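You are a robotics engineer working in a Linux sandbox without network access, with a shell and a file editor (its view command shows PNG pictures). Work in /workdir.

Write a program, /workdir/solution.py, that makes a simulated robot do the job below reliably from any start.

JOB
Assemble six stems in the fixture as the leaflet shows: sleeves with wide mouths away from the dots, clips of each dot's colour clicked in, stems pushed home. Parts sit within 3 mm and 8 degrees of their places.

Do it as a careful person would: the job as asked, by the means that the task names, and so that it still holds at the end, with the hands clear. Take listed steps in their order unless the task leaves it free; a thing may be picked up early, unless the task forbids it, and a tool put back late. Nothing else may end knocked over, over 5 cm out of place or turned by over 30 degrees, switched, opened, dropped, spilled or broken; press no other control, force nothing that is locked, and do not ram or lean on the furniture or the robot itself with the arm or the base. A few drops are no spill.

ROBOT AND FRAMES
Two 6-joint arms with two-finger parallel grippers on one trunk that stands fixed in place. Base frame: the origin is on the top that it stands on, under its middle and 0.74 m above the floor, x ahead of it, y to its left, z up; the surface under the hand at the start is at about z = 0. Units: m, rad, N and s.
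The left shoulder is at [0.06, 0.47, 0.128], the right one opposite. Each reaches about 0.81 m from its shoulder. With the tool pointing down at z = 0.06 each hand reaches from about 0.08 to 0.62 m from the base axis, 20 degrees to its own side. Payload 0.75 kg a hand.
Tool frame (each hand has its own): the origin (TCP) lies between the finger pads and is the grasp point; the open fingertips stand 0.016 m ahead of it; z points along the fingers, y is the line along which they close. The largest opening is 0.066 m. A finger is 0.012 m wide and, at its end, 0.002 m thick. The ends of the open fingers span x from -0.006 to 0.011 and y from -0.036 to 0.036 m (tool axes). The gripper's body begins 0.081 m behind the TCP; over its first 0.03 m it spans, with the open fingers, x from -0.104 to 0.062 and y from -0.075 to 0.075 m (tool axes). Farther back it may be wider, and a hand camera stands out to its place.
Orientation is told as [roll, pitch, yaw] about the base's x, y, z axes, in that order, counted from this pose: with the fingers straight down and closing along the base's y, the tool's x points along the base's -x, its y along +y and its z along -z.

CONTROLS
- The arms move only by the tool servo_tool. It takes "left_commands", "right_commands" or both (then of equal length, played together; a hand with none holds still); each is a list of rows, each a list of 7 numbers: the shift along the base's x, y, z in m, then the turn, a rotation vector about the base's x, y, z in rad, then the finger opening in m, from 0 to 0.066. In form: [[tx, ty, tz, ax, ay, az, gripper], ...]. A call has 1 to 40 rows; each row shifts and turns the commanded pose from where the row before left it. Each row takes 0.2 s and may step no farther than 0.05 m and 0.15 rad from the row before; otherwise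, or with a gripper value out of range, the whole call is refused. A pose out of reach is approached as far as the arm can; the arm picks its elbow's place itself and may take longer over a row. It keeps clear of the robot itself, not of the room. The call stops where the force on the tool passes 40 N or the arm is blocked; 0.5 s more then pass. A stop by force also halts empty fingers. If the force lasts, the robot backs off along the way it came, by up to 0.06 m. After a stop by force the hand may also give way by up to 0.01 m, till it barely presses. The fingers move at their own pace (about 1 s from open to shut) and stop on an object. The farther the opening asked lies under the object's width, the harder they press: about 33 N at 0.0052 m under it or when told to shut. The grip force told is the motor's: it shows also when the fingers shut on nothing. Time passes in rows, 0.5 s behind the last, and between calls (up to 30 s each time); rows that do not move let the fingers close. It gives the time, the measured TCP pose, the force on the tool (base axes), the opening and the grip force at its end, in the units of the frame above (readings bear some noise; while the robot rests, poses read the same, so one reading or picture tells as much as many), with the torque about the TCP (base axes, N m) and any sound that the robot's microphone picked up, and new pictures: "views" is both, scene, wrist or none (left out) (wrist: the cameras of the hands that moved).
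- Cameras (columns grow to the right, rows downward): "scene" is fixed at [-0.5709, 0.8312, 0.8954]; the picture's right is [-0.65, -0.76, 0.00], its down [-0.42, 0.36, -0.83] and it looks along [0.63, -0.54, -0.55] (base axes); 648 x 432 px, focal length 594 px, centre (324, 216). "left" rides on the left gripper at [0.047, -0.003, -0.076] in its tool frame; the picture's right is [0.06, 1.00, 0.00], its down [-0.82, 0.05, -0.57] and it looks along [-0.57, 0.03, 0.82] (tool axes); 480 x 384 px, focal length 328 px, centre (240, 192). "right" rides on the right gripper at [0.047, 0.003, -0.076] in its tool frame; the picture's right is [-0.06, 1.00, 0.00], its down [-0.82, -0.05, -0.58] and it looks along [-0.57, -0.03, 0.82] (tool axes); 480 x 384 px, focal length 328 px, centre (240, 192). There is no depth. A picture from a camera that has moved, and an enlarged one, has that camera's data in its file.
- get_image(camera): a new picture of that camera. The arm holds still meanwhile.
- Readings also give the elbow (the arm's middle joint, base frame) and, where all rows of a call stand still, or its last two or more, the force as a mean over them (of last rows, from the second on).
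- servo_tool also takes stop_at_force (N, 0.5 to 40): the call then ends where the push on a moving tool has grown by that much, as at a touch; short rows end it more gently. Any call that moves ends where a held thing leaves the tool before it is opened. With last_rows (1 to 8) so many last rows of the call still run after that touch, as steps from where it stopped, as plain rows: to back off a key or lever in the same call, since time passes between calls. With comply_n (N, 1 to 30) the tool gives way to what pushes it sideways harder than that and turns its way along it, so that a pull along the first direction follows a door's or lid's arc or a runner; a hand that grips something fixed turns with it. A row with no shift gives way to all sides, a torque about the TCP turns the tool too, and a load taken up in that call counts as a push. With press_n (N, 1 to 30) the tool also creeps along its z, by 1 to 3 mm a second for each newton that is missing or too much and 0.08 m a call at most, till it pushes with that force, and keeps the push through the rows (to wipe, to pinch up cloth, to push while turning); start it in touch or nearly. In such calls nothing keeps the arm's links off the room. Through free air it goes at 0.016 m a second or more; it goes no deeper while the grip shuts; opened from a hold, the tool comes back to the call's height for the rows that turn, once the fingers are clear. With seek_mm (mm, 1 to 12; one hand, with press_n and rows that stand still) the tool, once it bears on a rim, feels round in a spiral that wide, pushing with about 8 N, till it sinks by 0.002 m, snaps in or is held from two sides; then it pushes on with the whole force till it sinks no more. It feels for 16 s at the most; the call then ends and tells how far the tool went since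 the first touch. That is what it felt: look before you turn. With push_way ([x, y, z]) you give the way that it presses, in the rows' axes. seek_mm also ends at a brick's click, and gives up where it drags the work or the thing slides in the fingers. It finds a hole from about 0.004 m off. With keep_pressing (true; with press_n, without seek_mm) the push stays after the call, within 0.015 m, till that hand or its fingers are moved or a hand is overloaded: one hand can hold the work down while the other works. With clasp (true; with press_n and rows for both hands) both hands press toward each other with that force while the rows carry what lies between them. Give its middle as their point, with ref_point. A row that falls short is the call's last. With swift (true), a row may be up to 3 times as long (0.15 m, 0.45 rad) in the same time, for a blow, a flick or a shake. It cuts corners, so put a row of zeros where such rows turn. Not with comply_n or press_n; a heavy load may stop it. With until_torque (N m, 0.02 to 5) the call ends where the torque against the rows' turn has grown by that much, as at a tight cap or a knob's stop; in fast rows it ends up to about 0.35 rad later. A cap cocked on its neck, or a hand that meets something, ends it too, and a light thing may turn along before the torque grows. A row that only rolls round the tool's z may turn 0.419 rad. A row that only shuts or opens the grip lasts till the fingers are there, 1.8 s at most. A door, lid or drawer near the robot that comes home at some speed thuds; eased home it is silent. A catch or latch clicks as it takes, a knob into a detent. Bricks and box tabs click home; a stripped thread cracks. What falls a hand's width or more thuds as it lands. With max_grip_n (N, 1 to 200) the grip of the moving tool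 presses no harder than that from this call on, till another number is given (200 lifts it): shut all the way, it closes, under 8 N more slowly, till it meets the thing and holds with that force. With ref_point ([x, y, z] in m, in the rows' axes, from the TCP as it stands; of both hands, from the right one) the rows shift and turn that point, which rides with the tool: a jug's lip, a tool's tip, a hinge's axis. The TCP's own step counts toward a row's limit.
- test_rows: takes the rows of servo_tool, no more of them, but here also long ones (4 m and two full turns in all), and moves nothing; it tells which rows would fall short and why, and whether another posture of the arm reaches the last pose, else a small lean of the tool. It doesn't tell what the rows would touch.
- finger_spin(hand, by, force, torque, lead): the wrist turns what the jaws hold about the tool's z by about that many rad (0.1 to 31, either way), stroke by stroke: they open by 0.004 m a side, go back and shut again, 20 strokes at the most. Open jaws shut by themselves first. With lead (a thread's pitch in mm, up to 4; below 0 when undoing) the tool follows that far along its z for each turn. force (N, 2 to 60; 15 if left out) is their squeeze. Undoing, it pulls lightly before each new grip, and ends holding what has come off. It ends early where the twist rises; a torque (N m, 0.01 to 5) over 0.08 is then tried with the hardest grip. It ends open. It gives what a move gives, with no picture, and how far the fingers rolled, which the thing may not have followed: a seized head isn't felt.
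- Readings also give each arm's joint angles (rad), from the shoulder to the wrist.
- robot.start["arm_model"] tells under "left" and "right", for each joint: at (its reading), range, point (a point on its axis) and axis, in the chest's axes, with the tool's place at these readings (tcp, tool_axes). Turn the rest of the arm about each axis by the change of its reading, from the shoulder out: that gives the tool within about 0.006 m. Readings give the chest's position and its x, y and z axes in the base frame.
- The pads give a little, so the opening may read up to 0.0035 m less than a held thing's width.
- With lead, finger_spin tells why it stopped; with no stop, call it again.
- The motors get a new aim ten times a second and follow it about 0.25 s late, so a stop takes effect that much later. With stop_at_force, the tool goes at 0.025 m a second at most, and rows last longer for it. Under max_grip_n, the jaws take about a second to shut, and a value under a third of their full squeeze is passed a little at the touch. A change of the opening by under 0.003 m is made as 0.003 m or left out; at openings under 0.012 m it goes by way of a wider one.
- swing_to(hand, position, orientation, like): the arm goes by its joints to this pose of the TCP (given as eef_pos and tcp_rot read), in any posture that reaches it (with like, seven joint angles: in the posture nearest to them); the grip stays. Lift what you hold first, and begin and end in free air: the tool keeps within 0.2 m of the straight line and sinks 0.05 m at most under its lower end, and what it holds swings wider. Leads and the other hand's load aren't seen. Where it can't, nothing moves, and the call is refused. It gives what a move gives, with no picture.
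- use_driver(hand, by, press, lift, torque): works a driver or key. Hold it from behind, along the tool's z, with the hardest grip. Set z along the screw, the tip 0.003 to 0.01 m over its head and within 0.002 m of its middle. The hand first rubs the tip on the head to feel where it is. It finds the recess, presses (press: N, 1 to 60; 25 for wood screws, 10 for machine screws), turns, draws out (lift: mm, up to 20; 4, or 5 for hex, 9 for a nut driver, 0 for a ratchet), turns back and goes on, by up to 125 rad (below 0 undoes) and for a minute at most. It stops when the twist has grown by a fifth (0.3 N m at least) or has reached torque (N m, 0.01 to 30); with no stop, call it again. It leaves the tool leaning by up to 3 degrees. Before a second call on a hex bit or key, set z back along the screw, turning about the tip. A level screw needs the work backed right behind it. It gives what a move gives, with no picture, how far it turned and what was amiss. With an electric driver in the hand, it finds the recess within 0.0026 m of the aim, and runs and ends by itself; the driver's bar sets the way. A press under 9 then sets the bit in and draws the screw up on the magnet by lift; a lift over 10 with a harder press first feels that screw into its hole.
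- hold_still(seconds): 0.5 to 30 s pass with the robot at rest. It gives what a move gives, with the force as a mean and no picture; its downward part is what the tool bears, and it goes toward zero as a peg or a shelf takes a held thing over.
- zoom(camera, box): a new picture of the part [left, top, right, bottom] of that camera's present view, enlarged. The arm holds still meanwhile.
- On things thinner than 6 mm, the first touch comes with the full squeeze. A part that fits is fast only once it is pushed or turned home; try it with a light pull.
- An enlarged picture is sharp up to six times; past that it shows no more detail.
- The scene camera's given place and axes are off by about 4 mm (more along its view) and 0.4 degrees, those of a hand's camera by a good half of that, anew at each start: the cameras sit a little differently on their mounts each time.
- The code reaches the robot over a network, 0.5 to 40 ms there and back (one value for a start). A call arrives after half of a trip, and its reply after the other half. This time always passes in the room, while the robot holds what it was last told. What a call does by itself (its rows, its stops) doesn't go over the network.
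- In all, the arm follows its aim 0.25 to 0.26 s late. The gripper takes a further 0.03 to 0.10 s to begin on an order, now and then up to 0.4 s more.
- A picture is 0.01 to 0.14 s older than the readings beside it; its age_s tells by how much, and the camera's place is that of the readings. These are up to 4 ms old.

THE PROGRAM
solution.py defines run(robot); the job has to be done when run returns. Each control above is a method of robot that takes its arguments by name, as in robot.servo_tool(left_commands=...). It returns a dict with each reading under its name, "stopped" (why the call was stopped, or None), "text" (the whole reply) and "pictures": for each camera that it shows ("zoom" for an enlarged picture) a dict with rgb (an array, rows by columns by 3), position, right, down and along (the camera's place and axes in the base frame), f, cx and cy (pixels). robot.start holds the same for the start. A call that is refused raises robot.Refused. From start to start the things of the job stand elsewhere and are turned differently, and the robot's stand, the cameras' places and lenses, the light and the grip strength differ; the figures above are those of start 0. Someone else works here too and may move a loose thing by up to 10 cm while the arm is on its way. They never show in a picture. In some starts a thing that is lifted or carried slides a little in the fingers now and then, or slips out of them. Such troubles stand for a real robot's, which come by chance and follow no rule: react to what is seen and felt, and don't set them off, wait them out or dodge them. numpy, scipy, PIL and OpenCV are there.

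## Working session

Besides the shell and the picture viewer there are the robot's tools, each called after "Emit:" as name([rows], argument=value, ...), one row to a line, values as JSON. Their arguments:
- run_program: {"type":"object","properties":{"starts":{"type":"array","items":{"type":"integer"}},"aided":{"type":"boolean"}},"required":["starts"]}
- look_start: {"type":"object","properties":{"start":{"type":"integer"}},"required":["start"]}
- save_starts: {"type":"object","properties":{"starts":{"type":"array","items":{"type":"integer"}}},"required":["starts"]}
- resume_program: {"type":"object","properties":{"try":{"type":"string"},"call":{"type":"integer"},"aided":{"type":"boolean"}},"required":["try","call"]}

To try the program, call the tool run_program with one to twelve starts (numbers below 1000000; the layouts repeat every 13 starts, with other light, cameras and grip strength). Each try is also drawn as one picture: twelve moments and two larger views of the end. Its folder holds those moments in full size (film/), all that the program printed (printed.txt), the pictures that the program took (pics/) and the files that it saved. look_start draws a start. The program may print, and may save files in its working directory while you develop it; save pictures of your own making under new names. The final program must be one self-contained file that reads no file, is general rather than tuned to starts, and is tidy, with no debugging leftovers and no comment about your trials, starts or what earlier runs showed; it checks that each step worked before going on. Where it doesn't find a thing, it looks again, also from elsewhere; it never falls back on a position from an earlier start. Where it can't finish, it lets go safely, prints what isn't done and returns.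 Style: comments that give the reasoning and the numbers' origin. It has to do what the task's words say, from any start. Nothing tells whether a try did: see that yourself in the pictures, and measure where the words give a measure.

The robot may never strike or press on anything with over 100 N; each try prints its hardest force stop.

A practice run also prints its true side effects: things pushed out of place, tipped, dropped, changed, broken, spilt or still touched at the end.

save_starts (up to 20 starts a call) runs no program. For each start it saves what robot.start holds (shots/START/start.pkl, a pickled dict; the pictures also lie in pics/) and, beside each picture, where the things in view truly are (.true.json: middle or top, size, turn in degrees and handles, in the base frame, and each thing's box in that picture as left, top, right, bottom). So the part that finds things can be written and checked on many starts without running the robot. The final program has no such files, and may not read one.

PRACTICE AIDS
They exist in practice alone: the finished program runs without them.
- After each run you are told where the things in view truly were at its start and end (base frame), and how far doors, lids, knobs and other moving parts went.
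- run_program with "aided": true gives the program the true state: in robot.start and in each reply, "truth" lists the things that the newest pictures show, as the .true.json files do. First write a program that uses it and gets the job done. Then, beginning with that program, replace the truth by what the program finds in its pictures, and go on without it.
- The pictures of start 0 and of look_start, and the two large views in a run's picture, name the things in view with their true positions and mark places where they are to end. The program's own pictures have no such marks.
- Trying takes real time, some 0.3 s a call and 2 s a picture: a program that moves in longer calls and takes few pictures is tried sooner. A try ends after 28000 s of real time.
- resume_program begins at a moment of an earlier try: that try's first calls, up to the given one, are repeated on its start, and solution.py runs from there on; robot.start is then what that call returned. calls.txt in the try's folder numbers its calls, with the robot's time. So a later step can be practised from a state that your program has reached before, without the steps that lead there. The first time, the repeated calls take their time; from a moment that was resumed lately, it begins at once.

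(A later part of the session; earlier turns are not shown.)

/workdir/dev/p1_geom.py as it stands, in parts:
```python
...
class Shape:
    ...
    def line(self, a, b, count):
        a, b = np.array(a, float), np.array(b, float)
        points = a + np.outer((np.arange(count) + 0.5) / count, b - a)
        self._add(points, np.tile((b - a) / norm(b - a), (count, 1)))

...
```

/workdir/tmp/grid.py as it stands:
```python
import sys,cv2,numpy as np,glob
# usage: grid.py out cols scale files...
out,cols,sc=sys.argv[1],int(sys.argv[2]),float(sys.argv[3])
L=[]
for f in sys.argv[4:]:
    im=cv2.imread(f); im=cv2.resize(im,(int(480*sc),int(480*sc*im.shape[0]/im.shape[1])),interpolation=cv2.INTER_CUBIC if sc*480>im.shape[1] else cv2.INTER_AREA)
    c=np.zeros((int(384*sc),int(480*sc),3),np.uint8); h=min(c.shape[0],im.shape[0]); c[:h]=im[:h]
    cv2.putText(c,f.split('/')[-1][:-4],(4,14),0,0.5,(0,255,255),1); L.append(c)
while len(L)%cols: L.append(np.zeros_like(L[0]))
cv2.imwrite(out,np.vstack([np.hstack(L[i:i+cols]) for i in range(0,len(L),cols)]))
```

```bash
cd /workdir; tail runs/02[5-7]_*/map.txt
```

```text
==> runs/025_start0/map.txt <==
right [  60. -470.   80.] | r240 78 | r330 78 | r450 60[the arm would meet the ot] | r300 -68
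left [ 60. 470.  80.] | r240 80 | r330 80 | r450 78 | r300 -68

==> runs/025_start2/map.txt <==
right [  60. -470.   80.] | r240 78 | r330 78 | r450 78 | r300 -68
left [ 60. 470.  80.] | r240 78 | r330 78 | r450 78 | r300 -68

==> runs/025_start20/map.txt <==
right [  60. -470.   80.] | r240 78 | r330 78 | r450 78 | r300 -68
left [ 60. 470.  80.] | r240 78 | r330 78 | r450 78 | r300 -68
```

```bash
cd /workdir/runs/022_start7; awk '/STEP fit_sleeve 0/,/STEP fit_stem 0/' log.txt | grep -vE " known|CHECK" | grep -vE "^\[[0-9]+ [0-9]+s\]   [lr] [^{]*$" | cut -c1-150
```

```text
[51 90s] STEP fit_sleeve 0 real 71s
[51 90s]  CHOSE ('sleeve', '(119.8,-167.0,12.5|0.0,0.0,-64.1)', 'right', np.float64(1.0), '(3.1,-0.0,-5.3|0.0,8.0,180.0)')
[52 97s]   go (83.0,427.2,199.8|0.0,0.0,0.4) off [-0.1  3.1 -2.6]
[53 101s]   go (121.2,-169.9,90.0|0.0,8.0,115.9) off [ 2.3  0.1 -2.2]
[54 101s]    match sleeve pic54 score 0.74 n 276 d [-0.6 -2.8 -0.1  0.3 -0.1  0.6] fat 0.31 0.12s
[54 101s]    match sleeve pic54 score 0.50 n 268 d [-5.5  2.7 -0.1  0.1  0.1  2.5] fat 0.23 0.09s
[54 101s]   located sleeve (117.1,-167.7,12.5|0.2,-0.1,-63.5) hand (123.7,-169.7,87.9|0.8,7.7,116.5)
[55 102s]   go (118.6,-170.5,37.2|-0.2,8.1,116.5) off [ 0.5 -2.4  1.8]
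[56 102s]    match sleeve pic56 score 0.26 n 269 d [ 8.5 -8.3  0.   0.2  0.  -0.5] fat 0.02 0.09s
[56 102s]   located sleeve NONE hand (119.1,-172.9,38.9|-0.2,7.9,116.3)
[57 104s]   go (119.1,-172.9,90.0|-0.2,7.9,116.3) off [ 2.9  1.6 -2.6]
[58 105s]   go (151.7,-244.0,191.0|0.0,15.0,120.0) off [1.  1.5 0.3]
[59 105s]    match sleeve pic59 score 0.45 n 324 d [-4.7 -0.4  0.1 -0.1  0.1  2.9] fat 0.11 0.09s
[59 105s]    match sleeve pic59 score 0.69 n 323 d [ 1.   0.3  0.1  0.1 -0.1  0.9] fat 0.28 0.07s
[59 105s]    match sleeve pic59 score 0.49 n 329 d [-5.8 -1.8  0.  -0.2  0.   4.1] fat 0.11 0.07s
[59 105s]    match sleeve pic59 score 0.71 n 343 d [ 0.1  1.4  0.6  0.2 -0.1  5.4] fat 0.25 0.08s
[59 105s]    match sleeve pic59 score 0.59 n 227 d [-13.   -3.4  -0.5  -0.1   0.1   0.6] fat -0.21 0.07s
[59 105s]    match sleeve pic59 score 0.70 n 214 d [ 7.4  2.6 -0.6  0.1 -0.1  3.5] fat 0.01 0.07s
[59 105s]    match sleeve pic59 score 0.37 n 336 d [ 0.3  4.1  1.   0.2  0.2 -1.3] fat 0.72 0.07s
[59 105s]    match sleeve pic59 score 0.36 n 330 d [-1.2 -3.5  0.3 -0.1 -0.1  0.9] fat -0.13 0.07s
[59 105s]  CHOSE ('sleeve', '(113.9,-426.4,12.5|0.0,0.0,1.8)', 'right', np.float64(1.5), '(1.6,0.0,-6.0|0.0,0.0,0.0)')
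[60 111s]   go (115.5,-426.3,90.0|0.0,0.0,1.8) off [-1.3  1.7  7.5]
[61 111s]    match sleeve pic61 score 0.72 n 260 d [-0.1 -0.4  0.4 -0.3 -0.  -0.8] fat 0.11 0.10s
[61 111s]    match sleeve pic61 score 0.45 n 272 d [-5.7  0.2  0.7 -0.1 -0.   1. ] fat 0.12 0.08s
[61 111s]   located sleeve (113.7,-426.3,12.5|-0.2,0.0,1.0) hand (114.1,-424.3,97.1|-2.1,1.4,1.9)
[62 112s]   go (115.3,-426.3,36.5|-0.2,0.0,1.0) off [-1.7  0.1 -0.3]
[63 112s]    match sleeve pic63 score 0.74 n 251 d [ 0.2 -0.8 -0.2 -0.3  0.1  0.1] fat 0.14 0.08s
[63 112s]   located sleeve (113.9,-426.7,12.5|-0.4,0.1,1.1) hand (113.5,-425.8,36.4|-0.4,0.4,0.6)
[64 114s]   go (115.5,-426.7,18.5|-0.4,0.1,1.1) off [ 0.5 -1.2 -0.8]
[65 115s]   go (115.5,-426.7,14.5|-0.4,0.1,1.1) off [-0.4  0.5 -0.4]
[66 116s]   go (115.5,-426.7,6.5|-0.4,0.1,1.1) off [0.8 0.8 0.5]
[68 118s]   go (116.1,-425.8,90.0|-0.5,-0.2,1.3) off [ 1.3 -0.4  0.7]
[69 122s]   go (-124.0,-51.2,86.2|0.0,-0.3,-90.0) off [ 2.9 -1.4 -3.4]
[70 122s]    match sleeve pic70 score 0.70 n 226 d [ 0.4  0.  -0.3  1.8 -0.1 -0.3] fat 0.30 0.11s
[70 122s]   held (-2.2,0.0,6.3|0.0,0.3,0.0) -> (-1.8,0.0,6.0|1.8,0.2,-0.3)
[70 122s]    match fix pic70 score 0.83 n 149 d [ 2.  -1.4 -0.3 -0.3 -0.2 -0. ] fat -0.19 0.14s
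[70 122s]   located fix (0.0,0.0,0.0|0.0,0.0,0.0) hand (-122.9,-51.5,83.3|-0.3,-3.8,-90.3)
[71 124s]   go (-120.2,-1.8,62.5|-1.8,-0.2,-89.7) off [ 2.1  0.3 -2. ]
[72 124s]   go (-120.2,-1.8,52.5|-1.8,-0.2,-89.7) off [-1.1  1.   0.6]
[73 125s]   trim [ 1.1 -1. ] (-121.6,-2.1,51.5|-1.7,-0.4,-89.8)
[74 126s]   trim [1.4 0.3] (-120.5,-2.5,50.2|-1.5,-0.6,-89.7)
[75 127s]   trim [0.3 0.7] (-120.5,-2.7,49.8|-1.5,-0.7,-89.7)
[76 127s]   trim [0.3 0.8] (-119.9,-0.5,49.7|-1.3,-0.1,-89.7)
[77 128s]   trim [-0.3 -1.3] (-119.6,-1.6,49.6|-1.2,-0.4,-89.7)
[78 129s]   trim [-0.6 -0.2] (-120.4,-2.3,49.5|-1.5,-0.6,-89.8)
[79 130s]   go (-120.2,-1.8,52.5|-1.8,-0.2,-89.7) off [-1.7  0.  -1.2]
[80 131s]   go (-120.2,-1.8,44.5|-1.8,-0.2,-89.7) off [ 0.8 -0.2  0.7]
[81 132s]   go (-120.2,-1.8,37.5|-1.8,-0.2,-89.7) off [ 1.  -0.1 -0.3]
[82 133s]   go (-120.2,-1.8,35.5|-1.8,-0.2,-89.7) off [-0.  -0.3  0.6]
[84 135s]   go (-120.7,-1.9,64.9|-1.9,0.0,-89.9) off [-0.3  0.9 -5.1]
[85 136s]   go (-122.4,19.1,90.0|-2.1,-0.6,-89.8) off [-3.5 -0.3  0.6]
[86 136s]    match fix pic86 score 0.73 n 286 d [-0.2 -0.3 -0.9  0.1  0.1 -0.1] fat 0.07 0.14s
[86 136s]   located fix (0.0,0.0,0.0|0.0,0.0,0.0) hand (-125.7,19.1,91.3|-1.9,-0.6,-89.6)
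[86 136s]    match sleeve pic86 score 0.69 n 291 d [-0.  -0.4  0.4  1.2 -0.  -0.3] fat 0.10 0.23s
[86 136s]   located sleeve (-120.4,0.0,42.9|1.2,-0.0,-90.3) hand (-125.7,19.1,91.3|-1.9,-0.6,-89.6)
[86 136s] STEP fit_clip 0 real 92s
[86 136s]  CHOSE ('red clip', '(110.8,-75.9,20.0|0.0,0.0,-76.4)', 'right', np.float64(3.5), '(0.0,0.0,-0.5|0.0,0.0,180.0)')
[87 144s]   go (110.8,-75.9,90.0|0.0,0.0,103.6) off [ 1.   1.  -2.1]
[88 144s]    match clip pic88 score 0.26 n 86 d [-3.5  8.3  0.2 -0.   0.  -3.3] fat 0.29 0.03s
[88 144s]    match clip pic88 score 0.44 n 91 d [22.8 -0.8  0.1 -0.1 -0.   5.8] fat 0.23 0.02s
[88 144s]   located clip NONE hand (111.8,-74.9,87.9|2.3,3.4,103.4)
[89 146s]   go (102.6,-202.6,170.8|0.0,0.0,90.0) off [4.3 1.  5.6]
[90 146s]    match clip pic90 score 0.42 n 85 d [  2.7  -0.9   0.4   0.   -0.  -17.2] fat 0.69 0.03s
[90 146s]    match clip pic90 score 0.39 n 96 d [ 1.4 -1.6 -0.2  0.1 -0.  19.2] fat 0.50 0.02s
[90 146s]  CHOSE ('red clip', '(-108.4,-245.2,20.0|0.0,0.0,-94.6)', 'right', np.float64(0.0), '(0.0,0.0,-0.5|0.0,0.0,180.0)')
[91 149s]   go (-108.4,-245.2,90.0|0.0,0.0,85.4) off [-4.5  2.9  9.1]
[92 149s]    match clip pic92 score 0.81 n 85 d [-0.   0.1  0.1  0.1 -0.1 -0.6] fat -0.10 0.02s
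[92 149s]    match clip pic92 score 0.72 n 90 d [-2.7 -0.1 -0.1 -0.2  0.  -1.2] fat 0.06 0.01s
[92 149s]   located clip (-108.3,-245.1,20.0|0.1,-0.0,-95.2) hand (-112.9,-242.3,99.0|-1.2,-0.4,85.7)
[93 150s]   go (-108.3,-245.1,49.5|-0.1,0.0,84.8) off [ 0.9 -0.2 -1.6]
[94 150s]    match clip pic94 score 0.77 n 86 d [-0.3  0.9 -0.4 -0.2 -0.  -1.8] fat -0.23 0.02s
[94 150s]   located clip (-107.6,-245.0,20.0|-0.1,-0.1,-97.0) hand (-107.6,-245.5,48.2|-0.1,0.5,84.5)
[95 151s]   go (-107.6,-245.0,31.5|0.1,0.1,83.0) off [ 0.5 -1.9 -0.6]
[96 152s]   go (-107.6,-245.0,27.5|0.1,0.1,83.0) off [-0.7 -0.3 -0.1]
[97 153s]   go (-107.6,-245.0,19.5|0.1,0.1,83.0) off [-0.5  0.2  0. ]
[99 155s]   go (-108.0,-244.7,90.0|0.1,0.1,83.2) off [1.6 2.7 0.7]
[100 157s]   go (-116.9,-45.6,89.4|-1.2,0.1,89.7) off [ 0.9 -1.7 -5.7]
[101 157s]    match clip pic101 score 0.72 n 47 d [ 0.  -0.4  0.4 -1.6 -1.1  1.3] fat 0.00 0.02s
[101 157s]   held (-0.3,0.0,1.0|0.0,0.1,180.0) -> (-0.3,0.4,1.4|-1.6,-1.0,-178.7)
[101 157s]    match fix pic101 score 0.84 n 282 d [ 0.5 -0.4 -0.2 -0.1 -0.1 -0. ] fat -0.10 0.15s
[101 157s]   located fix (0.0,0.0,0.0|0.0,0.0,0.0) hand (-116.3,-47.1,84.0|-1.1,1.0,90.2)
[101 157s]    match sleeve pic101 score 0.73 n 172 d [-0.   0.1 -0.3 -0.2 -0.4  0.2] fat 0.07 0.05s
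[101 157s]   located sleeve (-120.3,-0.0,42.8|1.0,-0.4,-90.1) hand (-116.4,-47.2,84.1|-1.1,1.0,90.2)
[102 159s]   go (-120.1,-2.6,67.9|-2.7,-0.7,88.6) off [ 1.3  0.6 -2.5]
[103 160s]   go (-120.1,-2.6,61.9|-2.7,-0.7,88.6) off [ 0.9 -0.4 -0.6]
[104 160s]    match clip pic104 score 0.77 n 43 d [ 0.1 -0.2  0.1 -0.1 -0.9 -0.1] fat 0.31 0.02s
[104 160s]   held (-0.3,0.4,1.4|-1.6,-1.0,-178.7) -> (-0.4,0.6,1.5|-1.7,-2.0,-178.8)
[104 160s]    match sleeve pic104 score 0.75 n 144 d [ 0.1  0.  -0.1 -0.4 -0.3 -0. ] fat 0.17 0.05s
[104 160s]   located sleeve (-120.3,-0.1,42.8|0.7,-0.6,-90.1) hand (-119.2,-3.0,61.4|-2.6,-0.7,88.7)
[105 161s]   trim [-0.6  0.4] (-119.4,-3.5,61.2|-2.6,-0.6,88.6)
[106 161s]   trim [-0.4  1. ] (-119.4,-3.5,61.1|-2.6,-0.6,88.6)
[107 162s]   trim [-0.4  1. ] (-119.8,-0.3,60.9|-2.5,-1.4,88.6)
[108 163s]   trim [ 0.  -2.3] (-120.5,-2.6,60.9|-2.5,-0.8,88.7)
[109 164s]   trim [0.7 0.1] (-120.3,-3.1,60.6|-2.5,-0.6,88.7)
[110 164s]   trim [0.5 0.6] (-121.0,-4.2,60.2|-2.4,-0.3,88.7)
[111 165s]   trim [1.2 1.7] (-119.4,-1.8,60.1|-2.7,-0.9,88.8)
[112 166s]   trim [-0.4 -0.7] (-119.3,-1.3,60.1|-2.8,-1.0,88.8)
[113 167s]   go (-119.8,-2.5,56.8|-2.4,-1.5,88.8) off [-0.1  2.6  1.5]
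[114 168s]   go (-119.8,-2.5,54.3|-2.4,-1.5,88.8) off [-0.4  1.6  3.6]
[116 169s]   go (-120.4,-2.6,70.4|-2.5,-1.9,88.8) off [ 0.  -0.7 -3. ]
[117 169s]    match sleeve pic117 score 0.76 n 238 d [ 0.4 -0.1  0.1  0.1 -0.1 -0. ] fat 0.22 0.06s
[117 169s]   located sleeve (-120.4,-0.3,42.8|0.8,-0.6,-90.2) hand (-120.3,-3.2,67.3|-2.4,-1.6,88.8)
[117 169s]    match clip pic117 score 0.80 n 85 d [-2.   0.5  1.6  0.6 -1.1 -2.7] fat 0.27 0.02s
[117 169s]   located clip (-120.1,-1.5,56.8|1.5,-1.6,-92.8) hand (-120.4,-3.4,67.3|-2.4,-1.6,88.8)
[119 171s]   go (-120.2,-0.1,64.9|-2.4,-1.6,88.8) off [1.2 1.7 0.5]
[120 172s]   trim [-1.2 -1.7] (-119.1,1.1,64.9|-2.4,-1.9,88.8)
[121 173s]   trim [-1.1 -1.1] (-119.0,0.9,65.1|-2.3,-1.8,88.8)
[122 174s]   trim [-1.2 -1. ] (-120.8,-1.0,64.9|-1.7,-1.1,88.6)
[123 174s]   trim [0.6 1. ] (-121.0,-0.9,64.9|-1.7,-1.1,88.7)
[124 175s]   trim [0.8 0.9] (-119.4,1.1,64.8|-2.0,-1.7,88.7)
[125 176s]   go (-120.2,-0.1,59.9|-2.4,-1.6,88.8) off [0.5 1.3 2.5]
[126 177s]   lean [-0. -0. -4.] (-119.7,1.7,62.1|-2.4,-2.3,88.9)
[127 178s]   lean [-0. -0. -4.] (-119.6,0.7,62.1|-2.4,-2.1,88.8)
[128 178s]   lean [-0. -0. -4.] (-119.7,0.6,62.0|-2.5,-1.9,88.9)
[129 179s]   r 1 [-0.5 -2.  -5.7] g0  -> [191.    4.9  74.2] F [1.7, 3.7, 18.8] w0.0 {'heard': 'snap'}
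[129 179s]   lean [-0. -0. -4.] (-119.7,-0.0,58.4|-2.5,-1.5,88.8)
[130 180s]   lean [ 0.  0. 16.] (-120.0,-0.5,58.9|-2.5,-1.4,88.9)
[131 182s]   go (-120.0,-0.5,83.9|-2.5,-1.4,88.9) off [ -2.1  -5.4 -15.6]
[131 182s] STEP fit_stem 0 real 114s
```

```bash
cd /workdir/runs/022_start7; awk '/STEP fit_stem 0/,/STEP fit_sleeve 1/' log.txt | grep -vE " known|CHECK" | grep -vE "^\[[0-9]+ [0-9]+s\]   [lr] [^{]*$" | cut -c1-150;  awk '/STEP fit_sleeve 2/,/STEP fit_sleeve 3/' log.txt | grep -vE " known|CHECK" | grep -vE "^\[[0-9]+ [0-9]+s\]   [lr] [^{]*$" | cut -c1-150 | tail -52
```

```text
[131 182s] STEP fit_stem 0 real 114s
[131 182s]  CHOSE ('stem', '(-168.1,187.9,5.5|0.0,0.0,-97.3)', 'left', np.float64(1.9), '(-50.0,0.0,-4.0|0.0,0.0,0.0)')
[132 183s]   go (-122.1,-5.8,90.0|-1.9,0.6,88.6) off [-0.3  0.8  3.3]
[133 186s]   go (88.3,-424.5,198.3|0.1,0.0,0.9) off [2.3 1.5 4.4]
[134 190s]   go (-161.7,237.5,90.0|0.0,0.0,-97.3) off [ 0.1 -0.2  5.8]
[135 190s]    match stem pic135 score 0.83 n 120 d [-0.9  0.6  0.6  0.   0.  -0.1] fat 0.72 0.07s
[135 190s]    match stem pic135 score 0.60 n 157 d [ 6.5 -0.6  0.2 -0.  -0.1 -0.2] fat 0.79 0.06s
[135 190s]   located stem (-167.4,188.7,5.5|0.0,0.0,-97.4) hand (-161.6,237.3,95.2|-0.9,-0.7,-97.3)
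[136 191s]   go (-160.9,238.3,31.6|0.0,0.0,-97.4) off [0.7 0.2 1.4]
[137 191s]    match stem pic137 score 0.82 n 123 d [ 0.8  0.1 -0.4 -0.1  0.6 -0.1] fat 0.81 0.06s
[137 191s]   located stem (-167.3,188.4,5.5|-0.0,0.4,-97.5) hand (-160.2,239.1,33.0|-0.1,0.0,-97.2)
[138 192s]   go (-160.7,238.0,13.8|-0.0,0.4,-97.5) off [ 0.8  0.  -0.4]
[139 193s]   go (-160.7,238.0,9.8|-0.0,0.4,-97.5) off [-1.2 -1.1 -0.7]
[140 194s]   trim [1.2 1.1] (-160.6,238.5,8.4|0.7,0.9,-97.6)
[145 198s]   felt True (-161.8,238.5,0.5|0.8,0.8,-97.8)
[147 200s]   go (-165.4,239.5,90.0|0.4,1.1,-98.0) off [ 3.2 -2.5 -3.7]
[148 202s]   go (-114.5,44.8,88.7|-0.0,0.7,-90.2) off [ 4.   2.4 -5.2]
[149 202s]    match stem pic149 score 0.85 n 96 d [3.2 0.  1.5 0.3 1.8 0.5] fat -0.38 0.08s
[149 202s]   held (50.7,0.0,5.7|0.0,-0.7,0.0) -> (53.9,0.0,7.3|0.3,1.1,0.5)
[149 202s]    match fix pic149 score 0.81 n 221 d [ 0.2 -0.8  0.1 -0.1 -0.1  0.1] fat -0.06 0.14s
[149 202s]   located fix (0.0,0.0,0.0|0.0,0.0,0.0) hand (-110.5,48.1,83.6|-0.5,1.8,-90.0)
[149 202s]    match sleeve pic149 score 0.57 n 45 d [ 0.4 -0.  -0.   0.   0.4 -0.1] fat -0.16 0.05s
[149 202s]   located sleeve (-120.4,-0.7,42.8|0.8,-0.3,-90.3) hand (-110.5,48.2,83.6|-0.5,1.7,-90.0)
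[150 204s]   go (-118.7,256.1,65.5|-0.3,-1.1,-90.8) off [-1.3 -4.5 11.1]
[151 206s]   go (-118.8,241.1,35.5|-0.3,-1.1,-90.8) off [ 0.5  1.7 -2.1]
[152 206s]   go (-118.8,229.1,35.5|-0.3,-1.1,-90.8) off [ 0.7  3.  -2.1]
[153 206s]    match stem pic153 score 0.78 n 97 d [-0.1 -0.1 -0.5 -0.1  0.4 -0. ] fat -0.19 0.05s
[153 206s]   held (53.9,0.0,7.3|0.3,1.1,0.5) -> (53.8,-0.0,6.8|0.2,1.4,0.5)
[153 206s]    match sleeve pic153 score 0.00 n 0 d [0. 0. 0. 0. 0. 0.] fat 0.00 0.00s
[153 206s]   located sleeve NONE hand (-118.1,232.1,33.4|-0.5,-0.5,-90.9)
[154 208s]   go (-118.8,220.9,35.7|-0.2,-1.4,-90.8) off [ 0.8 -2.   1.3]
[155 209s]   go (-118.9,213.9,35.7|-0.2,-1.4,-90.8) off [ 0.1  0.8 -0.1]
[156 210s]   go (-118.9,198.6,35.7|-0.2,-1.4,-90.8) off [ 0.2  0.6 -0.2]
[157 211s]   go (-119.0,183.3,35.7|-0.2,-1.4,-90.8) off [-0.9 -0.5  0.1]
[158 212s]   go (-119.1,167.9,35.7|-0.2,-1.4,-90.8) off [ 0.1  0.1 -1.3]
[159 213s]   go (-119.2,152.6,35.7|-0.2,-1.4,-90.8) off [ 1.3 -0.3 -0. ]
[160 214s]   go (-119.3,137.3,35.7|-0.2,-1.4,-90.8) off [-0.7  0.8 -0.7]
[161 216s]   go (-119.3,121.9,35.7|-0.2,-1.4,-90.8) off [ 0.8 -0.1  0.5]
[162 217s]   go (-119.4,106.6,35.7|-0.2,-1.4,-90.8) off [-0.5  0.1  0. ]
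[163 218s]   go (-119.5,91.3,35.7|-0.2,-1.4,-90.8) off [ 0.1 -0.2 -1.1]
[164 219s]   go (-119.6,75.9,35.7|-0.2,-1.4,-90.8) off [ 0.6 -0.2  0.1]
[166 221s]   go (-119.4,74.9,53.9|-0.4,-1.4,-90.7) off [ 0.2 -2.1  1.7]
[167 222s]   go (-119.5,169.3,56.8|0.0,-20.0,-90.3) off [-0.4 -3.1  6. ]
[168 224s]   go (-119.6,157.3,38.3|0.0,-20.0,-90.3) off [-0.4  3.1 -4.7]
[169 225s]   go (-119.6,144.3,38.3|0.0,-20.0,-90.3) off [-0.  -1.1  0.1]
[170 226s]   go (-119.7,127.3,38.3|0.0,-20.0,-90.3) off [1.9 1.6 0. ]
[171 228s]   go (-119.8,110.3,38.3|0.0,-20.0,-90.3) off [ 0.4 -0.9 -0.7]
[172 229s]   go (-119.9,96.3,38.3|0.0,-20.0,-90.3) off [-0.1  0.4  0. ]
[173 230s]   go (-119.9,87.3,38.3|0.0,-20.0,-90.3) off [-0.  -0.2 -0.3]
[178 234s]   felt True (-119.5,79.6,33.8|-0.1,-19.7,-90.2)
[179 235s]   lean [ -0. -22.   0.] (-115.7,79.1,34.4|0.3,-20.1,-89.8)
[180 236s]   lean [ 0. 22. -0.] (-114.9,79.8,33.9|0.3,-20.0,-89.7)
[181 238s]   go (-119.9,99.3,46.8|0.0,-20.0,-90.3) off [-4.4 -9.6  7.7]
[182 239s]   go (-119.9,99.3,67.8|0.0,-20.0,-90.3) off [-1.5  1.7 -0.6]
[183 240s]   go (-114.5,70.9,90.0|-0.1,-20.1,-90.2) off [ 3.5  1.2 -3.5]
[184 240s]    match fix pic184 score 0.77 n 443 d [ 0.3 -0.4  0.4 -0.1 -0.   0. ] fat -0.02 0.17s
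[184 240s]   located fix (0.0,0.0,0.0|0.0,0.0,0.0) hand (-111.1,72.6,86.3|-0.4,-19.4,-89.8)
[184 240s]    match sleeve pic184 score 0.63 n 261 d [ 0.4 -0.4  0.5  0.5 -0.5 -0.2] fat -0.06 0.32s
[184 240s]   located sleeve (-120.4,-0.4,42.9|0.5,-0.5,-90.2) hand (-111.1,72.6,86.3|-0.4,-19.4,-89.8)
[184 240s]    match stem pic184 score 0.65 n 119 d [ 0.5  0.4 -0.3 -4.1  0.3  0.9] fat 0.34 0.13s
[184 240s]   located stem (-120.2,-33.2,40.3|-4.1,0.2,-89.3) hand (-111.1,72.7,86.3|-0.4,-19.5,-89.9)
[184 240s] STEP fit_sleeve 1 real 139s
[207 275s]    match sleeve pic207 score 0.71 n 266 d [-0.4 -0.5  0.4  0.1 -0.3 -0. ] fat 0.15 0.10s
[207 275s]    match sleeve pic207 score 0.43 n 255 d [-5.7 -1.4 -0.   0.   0.1  0.2] fat -0.15 0.09s
[207 275s]   located sleeve (158.8,-281.4,12.5|0.1,-0.2,-167.9) hand (154.3,-282.7,92.6|-1.2,-0.2,12.7)
[208 276s]   go (157.2,-281.8,36.6|-0.1,0.2,12.1) off [1.6 2.7 1.1]
[209 276s]    match sleeve pic209 score 0.70 n 264 d [-0.3  0.7  0.1  0.2 -0.5  0.1] fat 0.13 0.08s
[209 276s]   located sleeve (159.3,-281.9,12.6|0.3,-0.6,-167.8) hand (158.7,-279.0,37.6|-0.2,-0.0,12.2)
[210 277s]   go (157.6,-282.3,18.6|-0.3,0.6,12.2) off [-1.8 -0.1 -0.6]
[211 278s]   go (157.6,-282.3,14.6|-0.3,0.6,12.2) off [-0.2  0.1 -0.5]
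[212 279s]   go (157.6,-282.3,6.6|-0.3,0.6,12.2) off [ 1.1 -1.1  0.8]
[213 280s]   trim [-1.1  1.1] (158.4,-282.9,7.2|-0.2,0.4,12.2)
[215 282s]   go (157.0,-283.1,90.0|-0.2,0.6,12.1) off [ 2.   1.6 -2.2]
[216 285s]   go (-20.0,-44.6,86.1|0.0,0.0,90.0) off [ 0.2 -1.2 -0.2]
[217 285s]    match sleeve pic217 score 0.69 n 246 d [ 0.6 -0.   0.4  0.  -0.5 -0.1] fat 0.02 0.15s
[217 285s]   held (2.4,0.0,6.4|0.0,0.0,180.0) -> (1.7,0.0,6.8|0.0,-0.5,179.9)
[217 285s]    match fix pic217 score 0.83 n 323 d [ 0.1  0.5  0.3  0.1  0.  -0.1] fat 0.05 0.19s
[217 285s]   located fix (0.0,0.0,0.0|0.0,0.0,0.0) hand (-19.9,-46.1,85.7|1.7,-0.0,89.9)
[218 287s]   go (-24.0,-1.7,61.7|0.0,-0.5,90.1) off [ 1.1  1.7 -0.7]
[219 288s]   go (-24.0,-1.7,51.7|0.0,-0.5,90.1) off [ 0.9 -0.9 -1.6]
[220 289s]   trim [-0.9  0.9] (-23.8,-2.3,49.1|-0.0,-0.2,90.2)
[221 290s]   trim [-0.2  0.6] (-24.3,-2.1,49.0|0.2,-0.3,90.1)
[222 290s]   trim [0.3 0.4] (-24.4,-2.1,48.8|0.2,-0.3,90.1)
[223 291s]   trim [0.4 0.4] (-23.7,-0.3,48.7|-0.1,-0.8,90.1)
[224 292s]   trim [-0.3 -1.3] (-24.0,-2.2,48.1|0.1,-0.3,90.1)
[225 293s]   go (-24.0,-1.7,51.7|0.0,-0.5,90.1) off [-1.   0.1 -3. ]
[226 293s]   go (-24.0,-1.7,51.7|0.0,-0.5,90.1) off [-0.6 -0.1 -0. ]
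[227 295s]   go (-24.0,-1.7,43.7|0.0,-0.5,90.1) off [0.9 0.1 0.6]
[228 296s]   go (-24.0,-1.7,36.7|0.0,-0.5,90.1) off [0.4 0.3 3.4]
[229 297s]   go (-24.0,-1.7,34.7|0.0,-0.5,90.1) off [0.3 0.8 4.9]
[229 297s] MISHAP the sleeve is caught on the posts
[230 298s]   go (-23.7,-0.9,90.0|-0.1,-1.0,90.0) off [-1.2  0.5 -9. ]
[231 299s]   go (-20.0,-44.8,85.7|0.0,-0.5,90.1) off [1.9 1.6 3.2]
[232 299s]    match sleeve pic232 score 0.70 n 248 d [-0.2  0.  -0.3  0.1  2.2 -0.1] fat 0.16 0.15s
[232 299s]   held (1.7,0.0,6.8|0.0,-0.5,179.9) -> (1.9,-0.0,6.6|0.1,1.7,179.8)
[232 299s]    match fix pic232 score 0.83 n 319 d [-0.  -0.1  0.2  0.   0.  -0. ] fat -0.03 0.19s
[232 299s]   located fix (0.0,0.0,0.0|0.0,0.0,0.0) hand (-18.2,-43.0,88.7|-0.1,-0.8,89.8)
[233 301s]   go (-24.0,-2.1,62.0|0.1,1.7,90.2) off [-2.9 -0.8 -0.9]
[234 302s]   go (-24.0,-2.1,52.0|0.1,1.7,90.2) off [2.6 1.1 1.1]
[235 302s]   go (-24.0,-2.1,52.0|0.1,1.7,90.2) off [ 0.4 -0.4 -2.8]
[236 303s]   trim [-0.4  0.4] (-24.7,-2.3,48.9|0.3,1.9,90.2)
[237 304s]   go (-24.0,-2.1,52.0|0.1,1.7,90.2) off [-1.  -1.3 -0.4]
[238 305s]   trim [1.  1.3] (-24.7,-2.3,51.9|0.1,1.8,90.4)
[239 306s]   trim [0.7 0.2] (-24.1,-2.2,52.5|0.0,1.8,90.5)
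[240 307s]   go (-24.0,-2.1,44.0|0.1,1.7,90.2) off [0.1 1.1 1.2]
[241 308s]   go (-24.0,-2.1,37.0|0.1,1.7,90.2) off [-0.4 -0.5  1.8]
[242 309s]   go (-24.0,-2.1,35.0|0.1,1.7,90.2) off [ 0.1 -0.2  1.8]
[244 311s]   go (-24.2,-0.8,66.1|0.1,1.5,90.1) off [ 1.1  1.5 -3.3]
[245 312s]   go (-19.8,-17.0,90.0|0.2,2.0,90.0) off [-0.8  1.7  1.5]
[246 312s]    match fix pic246 score 0.78 n 355 d [-0.2  0.1  0.3 -0.   0.1  0. ] fat 0.05 0.19s
[246 312s]   located fix (0.0,0.0,0.0|0.0,0.0,0.0) hand (-20.5,-15.5,91.2|0.1,1.8,89.9)
[246 312s]    match sleeve pic246 score 0.75 n 282 d [ 0.1 -0.4  0.5  1.  -1.1 -0.1] fat 0.21 0.23s
[246 312s]   located sleeve (-24.4,-0.1,42.9|1.0,-1.1,-90.1) hand (-20.5,-15.5,91.2|0.1,1.8,89.9)
[246 312s] STEP fit_sleeve 3 real 172s
```

```bash
cd /workdir; ls tmp | tr '\n' ' '; echo; ls runs/00[2-6]_start7/*.png | tr '\n' ' '; echo; cat dev/leaf.py | head -30; grep -E "^\[(17[3-9]|18[01]) " runs/022_start7/log.txt | grep "   l " | cut -c1-140
```

```text
a.png b.png cl.pkl dots0.py err.pkl fix.pkl fl.pkl g.py grid.py lay.py leaf.png leafa0.png leafa1.png leafa2.png leafa3.png leafa4.png leafa5.png leafb.png leafb0.png leafb1.png leafb2.png leafb3.png lib0.py m0.png m12.png m6.png mont.py o_fl0.png o_fl1.png o_fl2.png o_fl3.png o_fl4.png o_fl5.png o_fl6.png o_fr0.png o_fr1.png o_fr2.png o_fr3.png o_fr4.png o_fr5.png o_fr6.png ov.sh q.py sl.pkl st.pkl 
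runs/002_start7/film.png runs/002_start7/z_fix.png runs/002_start7/z_l1.png runs/002_start7/z_l2.png runs/002_start7/z_l3.png runs/002_start7/z_l4.png runs/002_start7/z_l5.png runs/002_start7/z_lall.png runs/002_start7/z_rack.png runs/002_start7/z_sl.png runs/002_start7/z_st.png runs/003_start7/film.png runs/003_start7/fixl.png runs/003_start7/leaf.png runs/003_start7/leaf0.png runs/003_start7/leaf1.png runs/003_start7/leaf2.png runs/003_start7/leaf3.png runs/003_start7/leaf4.png runs/003_start7/rack.png runs/003_start7/rack2.png runs/003_start7/rack3.png runs/003_start7/sl.png runs/003_start7/sl2.png runs/003_start7/top.png runs/004_start7/film.png runs/004_start7/leaf.png runs/004_start7/leafa0.png runs/004_start7/leafa1.png runs/004_start7/leafa2.png runs/004_start7/leafa3.png runs/004_start7/leafa4.png runs/004_start7/leafa5.png runs/004_start7/leafb.png runs/004_start7/leafb0.png runs/004_start7/leafb1.png runs/004_start7/leafb2.png runs/004_start7/leafb3.png runs/005_start7/cl0.png runs/005_start7/cl0z.png runs/005_start7/cl1.png runs/005_start7/cl1z.png runs/005_start7/cl2.png runs/005_start7/cl2z.png runs/005_start7/cl3.png runs/005_start7/cl3z.png runs/005_start7/film.png runs/005_start7/fl0.png runs/005_start7/fl0y.png runs/005_start7/fl0z.png runs/005_start7/fl1.png runs/005_start7/fl1y.png runs/005_start7/fl1z.png runs/005_start7/fl2.png runs/005_start7/fl2y.png runs/005_start7/fl2z.png runs/005_start7/fl3.png runs/005_start7/fl3y.png runs/005_start7/fl3z.png runs/005_start7/fl4.png runs/005_start7/fl4y.png runs/005_start7/fl4z.png runs/005_start7/fl5.png runs/005_start7/fl5y.png runs/005_start7/fl5z.png runs/005_start7/fl6.png runs/005_start7/fl6y.png runs/005_start7/fl6z.png runs/005_start7/fr0.png runs/005_start7/fr0y.png runs/005_start7/fr0z.png runs/005_start7/fr1.png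 runs/005_start7/fr1y.png runs/005_start7/fr1z.png runs/005_start7/fr2.png runs/005_start7/fr2y.png runs/005_start7/fr2z.png runs/005_start7/fr3.png runs/005_start7/fr3y.png runs/005_start7/fr3z.png runs/005_start7/fr4.png runs/005_start7/fr4y.png runs/005_start7/fr4z.png runs/005_start7/fr5.png runs/005_start7/fr5y.png runs/005_start7/fr5z.png runs/005_start7/fr6.png runs/005_start7/fr6y.png runs/005_start7/fr6z.png runs/005_start7/sl0.png runs/005_start7/sl0z.png runs/005_start7/sl1.png runs/005_start7/sl1z.png runs/005_start7/sl2.png runs/005_start7/sl2z.png runs/005_start7/sl3.png runs/005_start7/sl3z.png runs/005_start7/sl4.png runs/005_start7/sl4z.png runs/005_start7/sl5.png runs/005_start7/sl5z.png runs/005_start7/st0.png runs/005_start7/st0z.png runs/005_start7/st1.png runs/005_start7/st1z.png runs/005_start7/st2.png runs/005_start7/st2z.png runs/005_start7/st3.png runs/005_start7/st3z.png runs/005_start7/st4.png runs/005_start7/st4z.png runs/006_start7/film.png 
from parts import *
from fixfit import model as fmodel
q=Pic(pickle.load(open('shots/7/start.pkl','rb'))['pictures']['scene']); P=Picture(q.d)
def hit(uv,ax,v):
    d=q.T[:3,:3]@P.rays(uv); return q.T[:3,3]+d*(v-q.T[ax,3])/d[ax]
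a,b=hit([216.7,255],2,0),hit([358.7,167.5],2,0); print(a,b,hit([155,133],1,a[1]),hit([320.7,51.7],1,b[1]))
print(hit([174,203],2,0),hit([412,69],2,0))
def leaf(p,q=None):
    S=Shape(); S.chain([(0,p['w'],0),(p['d'],p['w'],p['h']),(p['d'],-p['w'],p['h']),(0,-p['w'],0)],[40,40,40,40]); return S
E,B=fmodel(pickle.load(open('tmp/fix.pkl','rb'))[0]); FX=Shape(); FX.marks=E; FX.boxes=B
par=dict(w=(a[1]-b[1])/2,d=hit([155,133],1,a[1])[0]-a[0],h=hit([155,133],1,a[1])[2]); print(par); it=[]
for i in range(13):
    q=Pic(pickle.load(open(f'shots/{i}/start.pkl','rb'))['pictures']['scene']); P=Picture(q.d); q.mask=P.free==0
    m=Match(P,leaf(par),inv(q.T)@shift(a[0],(a[1]+b[1])/2,0),np.diag(spread(20,20,4,.5,.5,3)**2)); X=q.T@m.pose
    f=Match(P,FX,inv(q.T)@shift(310,0,0),np.diag(spread(15,15,4,.5,.5,3)**2)); F=q.T@f.pose
    print(i,round(m.score,2),X[:3,3].round(),round(heading(X)/DEG,1),'fix',round(f.score,2),F[:3,3].round(),round(heading(F)/DEG,1)); it.append((q,m.pose,leaf(par)))
overlay(it[:8],'tmp/a.png')
[173 230s]   l 3 [  0.9 -10.1   0.3] g6  -> [195.1  93.2  56.7] F [-2.4, 6.2, 0.0] w5.9 
[174 231s]   l 1 [-0. -3.  0.] g6  -> [194.9  90.   56.5] F [-1.7, 6.7, -1.2] w5.9 
[175 231s]   l 1 [-0. -3.  0.] g6  -> [194.6  86.5  56.6] F [-1.5, 6.1, 0.0] w5.9 
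[176 232s]   l 1 [-0. -3.  0.] g6  -> [195.4  85.8  55. ] F [-1.8, 10.0, -0.1] w5.9 
[177 233s]   l 1 [-0. -3.  0.] g6  -> [195.6  85.5  52.5] F [-2.2, 13.2, 0.5] w5.9 
[178 234s]   l 1 [ 0.   4.5 -0. ] g6  -> [195.6  85.5  52.5] F [0.4, 2.7, -0.4] w5.9 
[179 235s]   l 5 [ -4.1 -29.8  18.2] g6  -> [199.4  85.2  53.1] F [-2.0, 34.8, 3.1] w5.9 
[180 236s]   l 5 [  4.3  29.8 -18.3] g6  -> [200.1  85.9  52.6] F [0.2, 3.4, -1.8] w6.1 
[181 238s]   l 4 [-5.1 18.1 18.1] g6  -> [190.5  95.9  73.2] F [2.3, -6.9, -1.2] w5.9 
```

```bash
cd /workdir; python3 tmp/grid.py tmp/a.png 3 1 runs/004_start7/leafa{0,1,2,3,4,5}.png runs/004_start7/leafb{0,1,2,3}.png runs/004_start7/leafb.png runs/004_start7/leaf.png
```

```text
(no output)
```

View /workdir/tmp/a.png

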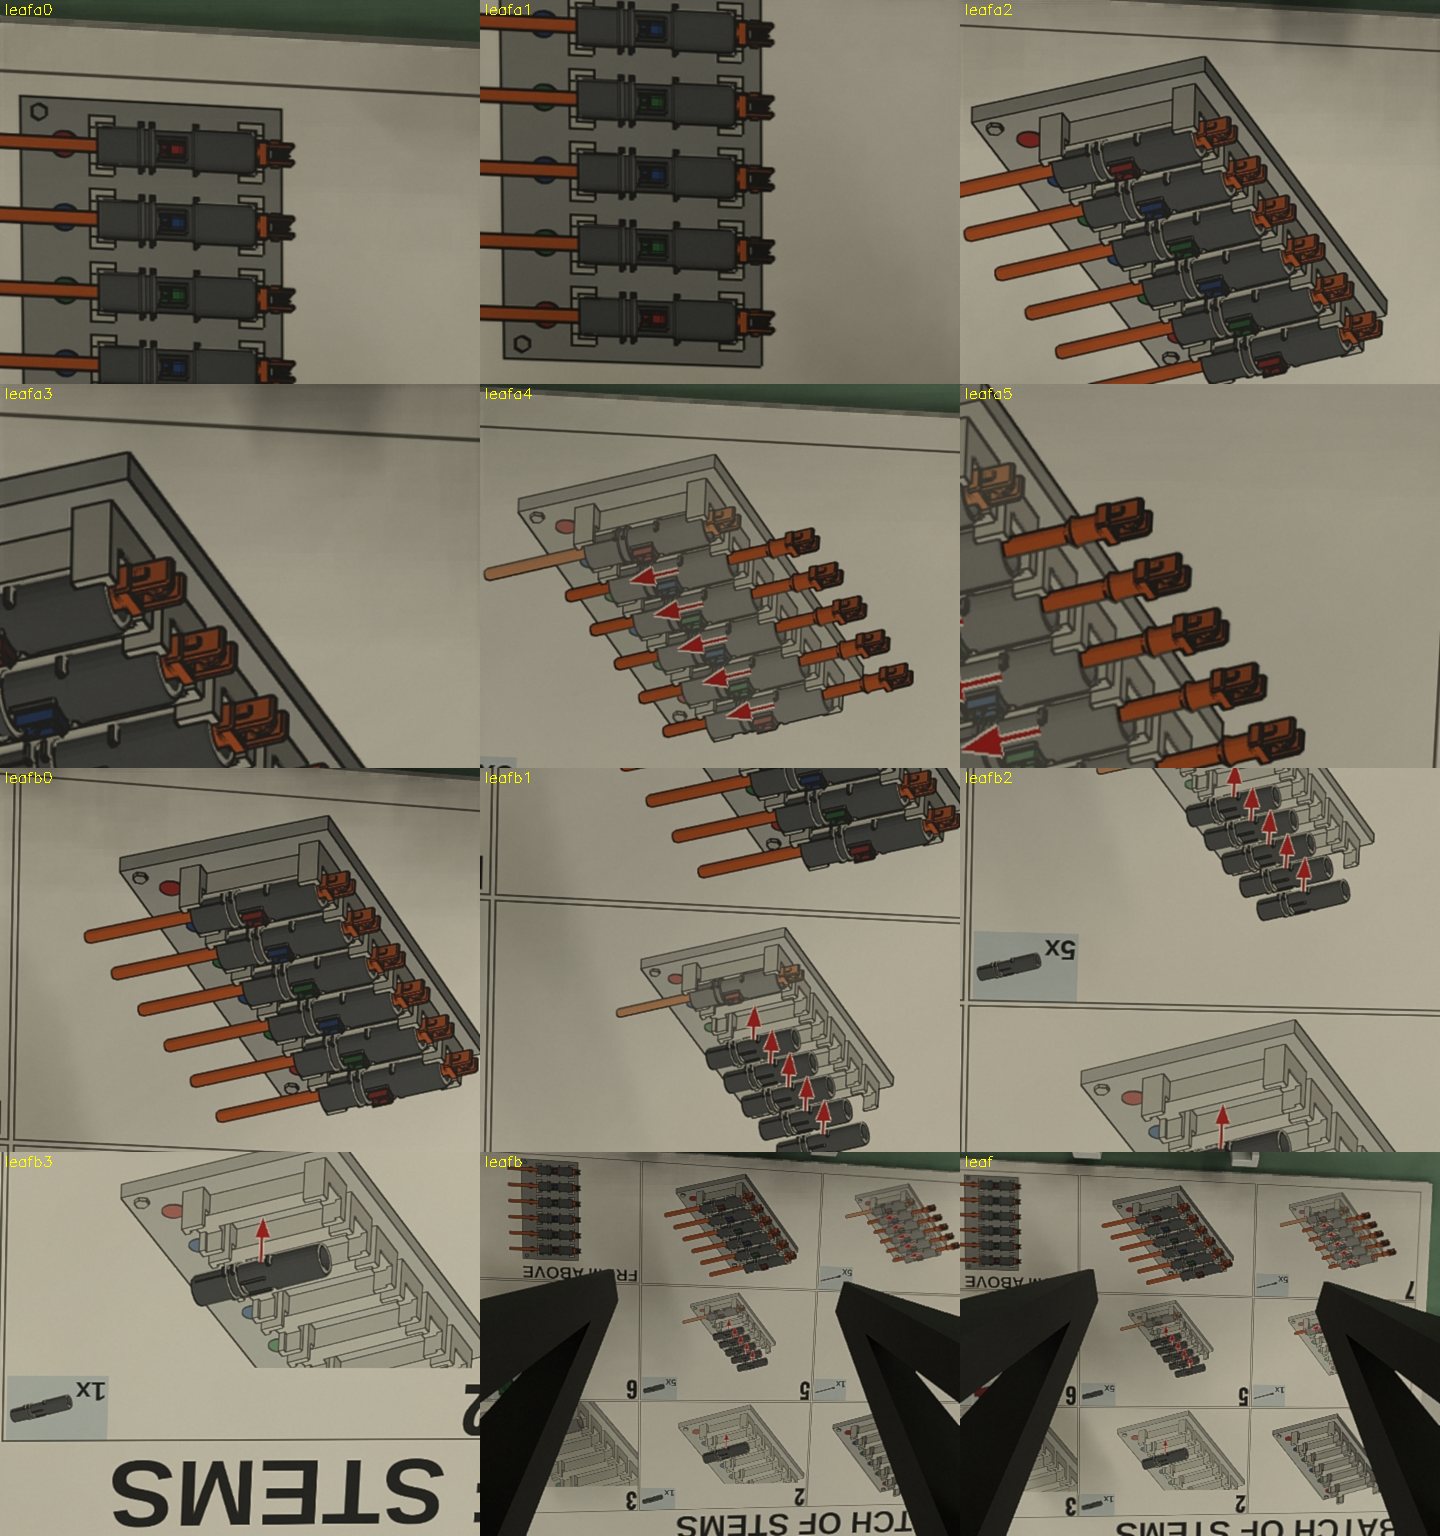

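```bash
cd /workdir; python3 - <<'E'
import cv2,numpy as np
a=cv2.imread('runs/004_start7/leafa1.png'); print(a.shape)
c=cv2.resize(cv2.convertScaleAbs(a[215:375,0:320],alpha=2.0),None,fx=4.5,fy=4.5,interpolation=cv2.INTER_CUBIC)
for x in range(0,320,10): cv2.line(c,(int((x+.5)*4.5),0),(int((x+.5)*4.5),14 if x%50 else 28),(0,255,255),1)
b=cv2.imread('runs/004_start7/leafa3.png'); b=cv2.resize(cv2.convertScaleAbs(b[130:330,0:320],alpha=2.0),None,fx=4.5,fy=4.5,interpolation=cv2.INTER_CUBIC)
cv2.imwrite('tmp/a.png',np.vstack([c,b]))
g=a.astype(float)
for y0,y1 in ((306,309),(313,317),(232,236)):
    row=g[y0:y1].mean((0,2)); print(y0,[(x,int(row[x])) for x in list(range(92,106))+list(range(252,300))])
E
```

```text
(384, 480, 3)
306 [(92, 34), (93, 66), (94, 69), (95, 71), (96, 70), (97, 58), (98, 34), (99, 20), (100, 28), (101, 42), (102, 46), (103, 43), (104, 43), (105, 44), (252, 39), (253, 35), (254, 31), (255, 23), (256, 25), (257, 43), (258, 61), (259, 66), (260, 69), (261, 73), (262, 46), (263, 24), (264, 28), (265, 50), (266, 59), (267, 63), (268, 64), (269, 69), (270, 66), (271, 62), (272, 62), (273, 62), (274, 63), (275, 63), (276, 63), (277, 63), (278, 65), (279, 61), (280, 42), (281, 23), (282, 48), (283, 95), (284, 119), (285, 122), (286, 120), (287, 121), (288, 121), (289, 121), (290, 120), (291, 120), (292, 121), (293, 121), (294, 121), (295, 121), (296, 121), (297, 120), (298, 120), (299, 120)]
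313 [(92, 56), (93, 56), (94, 57), (95, 57), (96, 57), (97, 48), (98, 30), (99, 21), (100, 27), (101, 41), (102, 45), (103, 43), (104, 43), (105, 43), (252, 41), (253, 39), (254, 34), (255, 23), (256, 20), (257, 22), (258, 24), (259, 26), (260, 42), (261, 65), (262, 59), (263, 57), (264, 59), (265, 58), (266, 42), (267, 29), (268, 25), (269, 23), (270, 27), (271, 30), (272, 30), (273, 31), (274, 31), (275, 32), (276, 30), (277, 30), (278, 30), (279, 30), (280, 29), (281, 29), (282, 28), (283, 28), (284, 28), (285, 28), (286, 28), (287, 28), (288, 28), (289, 28), (290, 26), (291, 22), (292, 18), (293, 21), (294, 44), (295, 84), (296, 109), (297, 120), (298, 120), (299, 120)]
232 [(92, 68), (93, 84), (94, 87), (95, 88), (96, 74), (97, 48), (98, 24), (99, 26), (100, 39), (101, 48), (102, 45), (103, 45), (104, 45), (105, 45), (252, 42), (253, 44), (254, 40), (255, 23), (256, 26), (257, 42), (258, 56), (259, 56), (260, 59), (261, 54), (262, 31), (263, 21), (264, 39), (265, 66), (266, 76), (267, 76), (268, 74), (269, 74), (270, 73), (271, 73), (272, 73), (273, 73), (274, 73), (275, 74), (276, 74), (277, 74), (278, 75), (279, 64), (280, 41), (281, 25), (282, 62), (283, 104), (284, 126), (285, 124), (286, 123), (287, 123), (288, 123), (289, 123), (290, 124), (291, 123), (292, 124), (293, 123), (294, 123), (295, 124), (296, 123), (297, 123), (298, 123), (299, 123)]
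```

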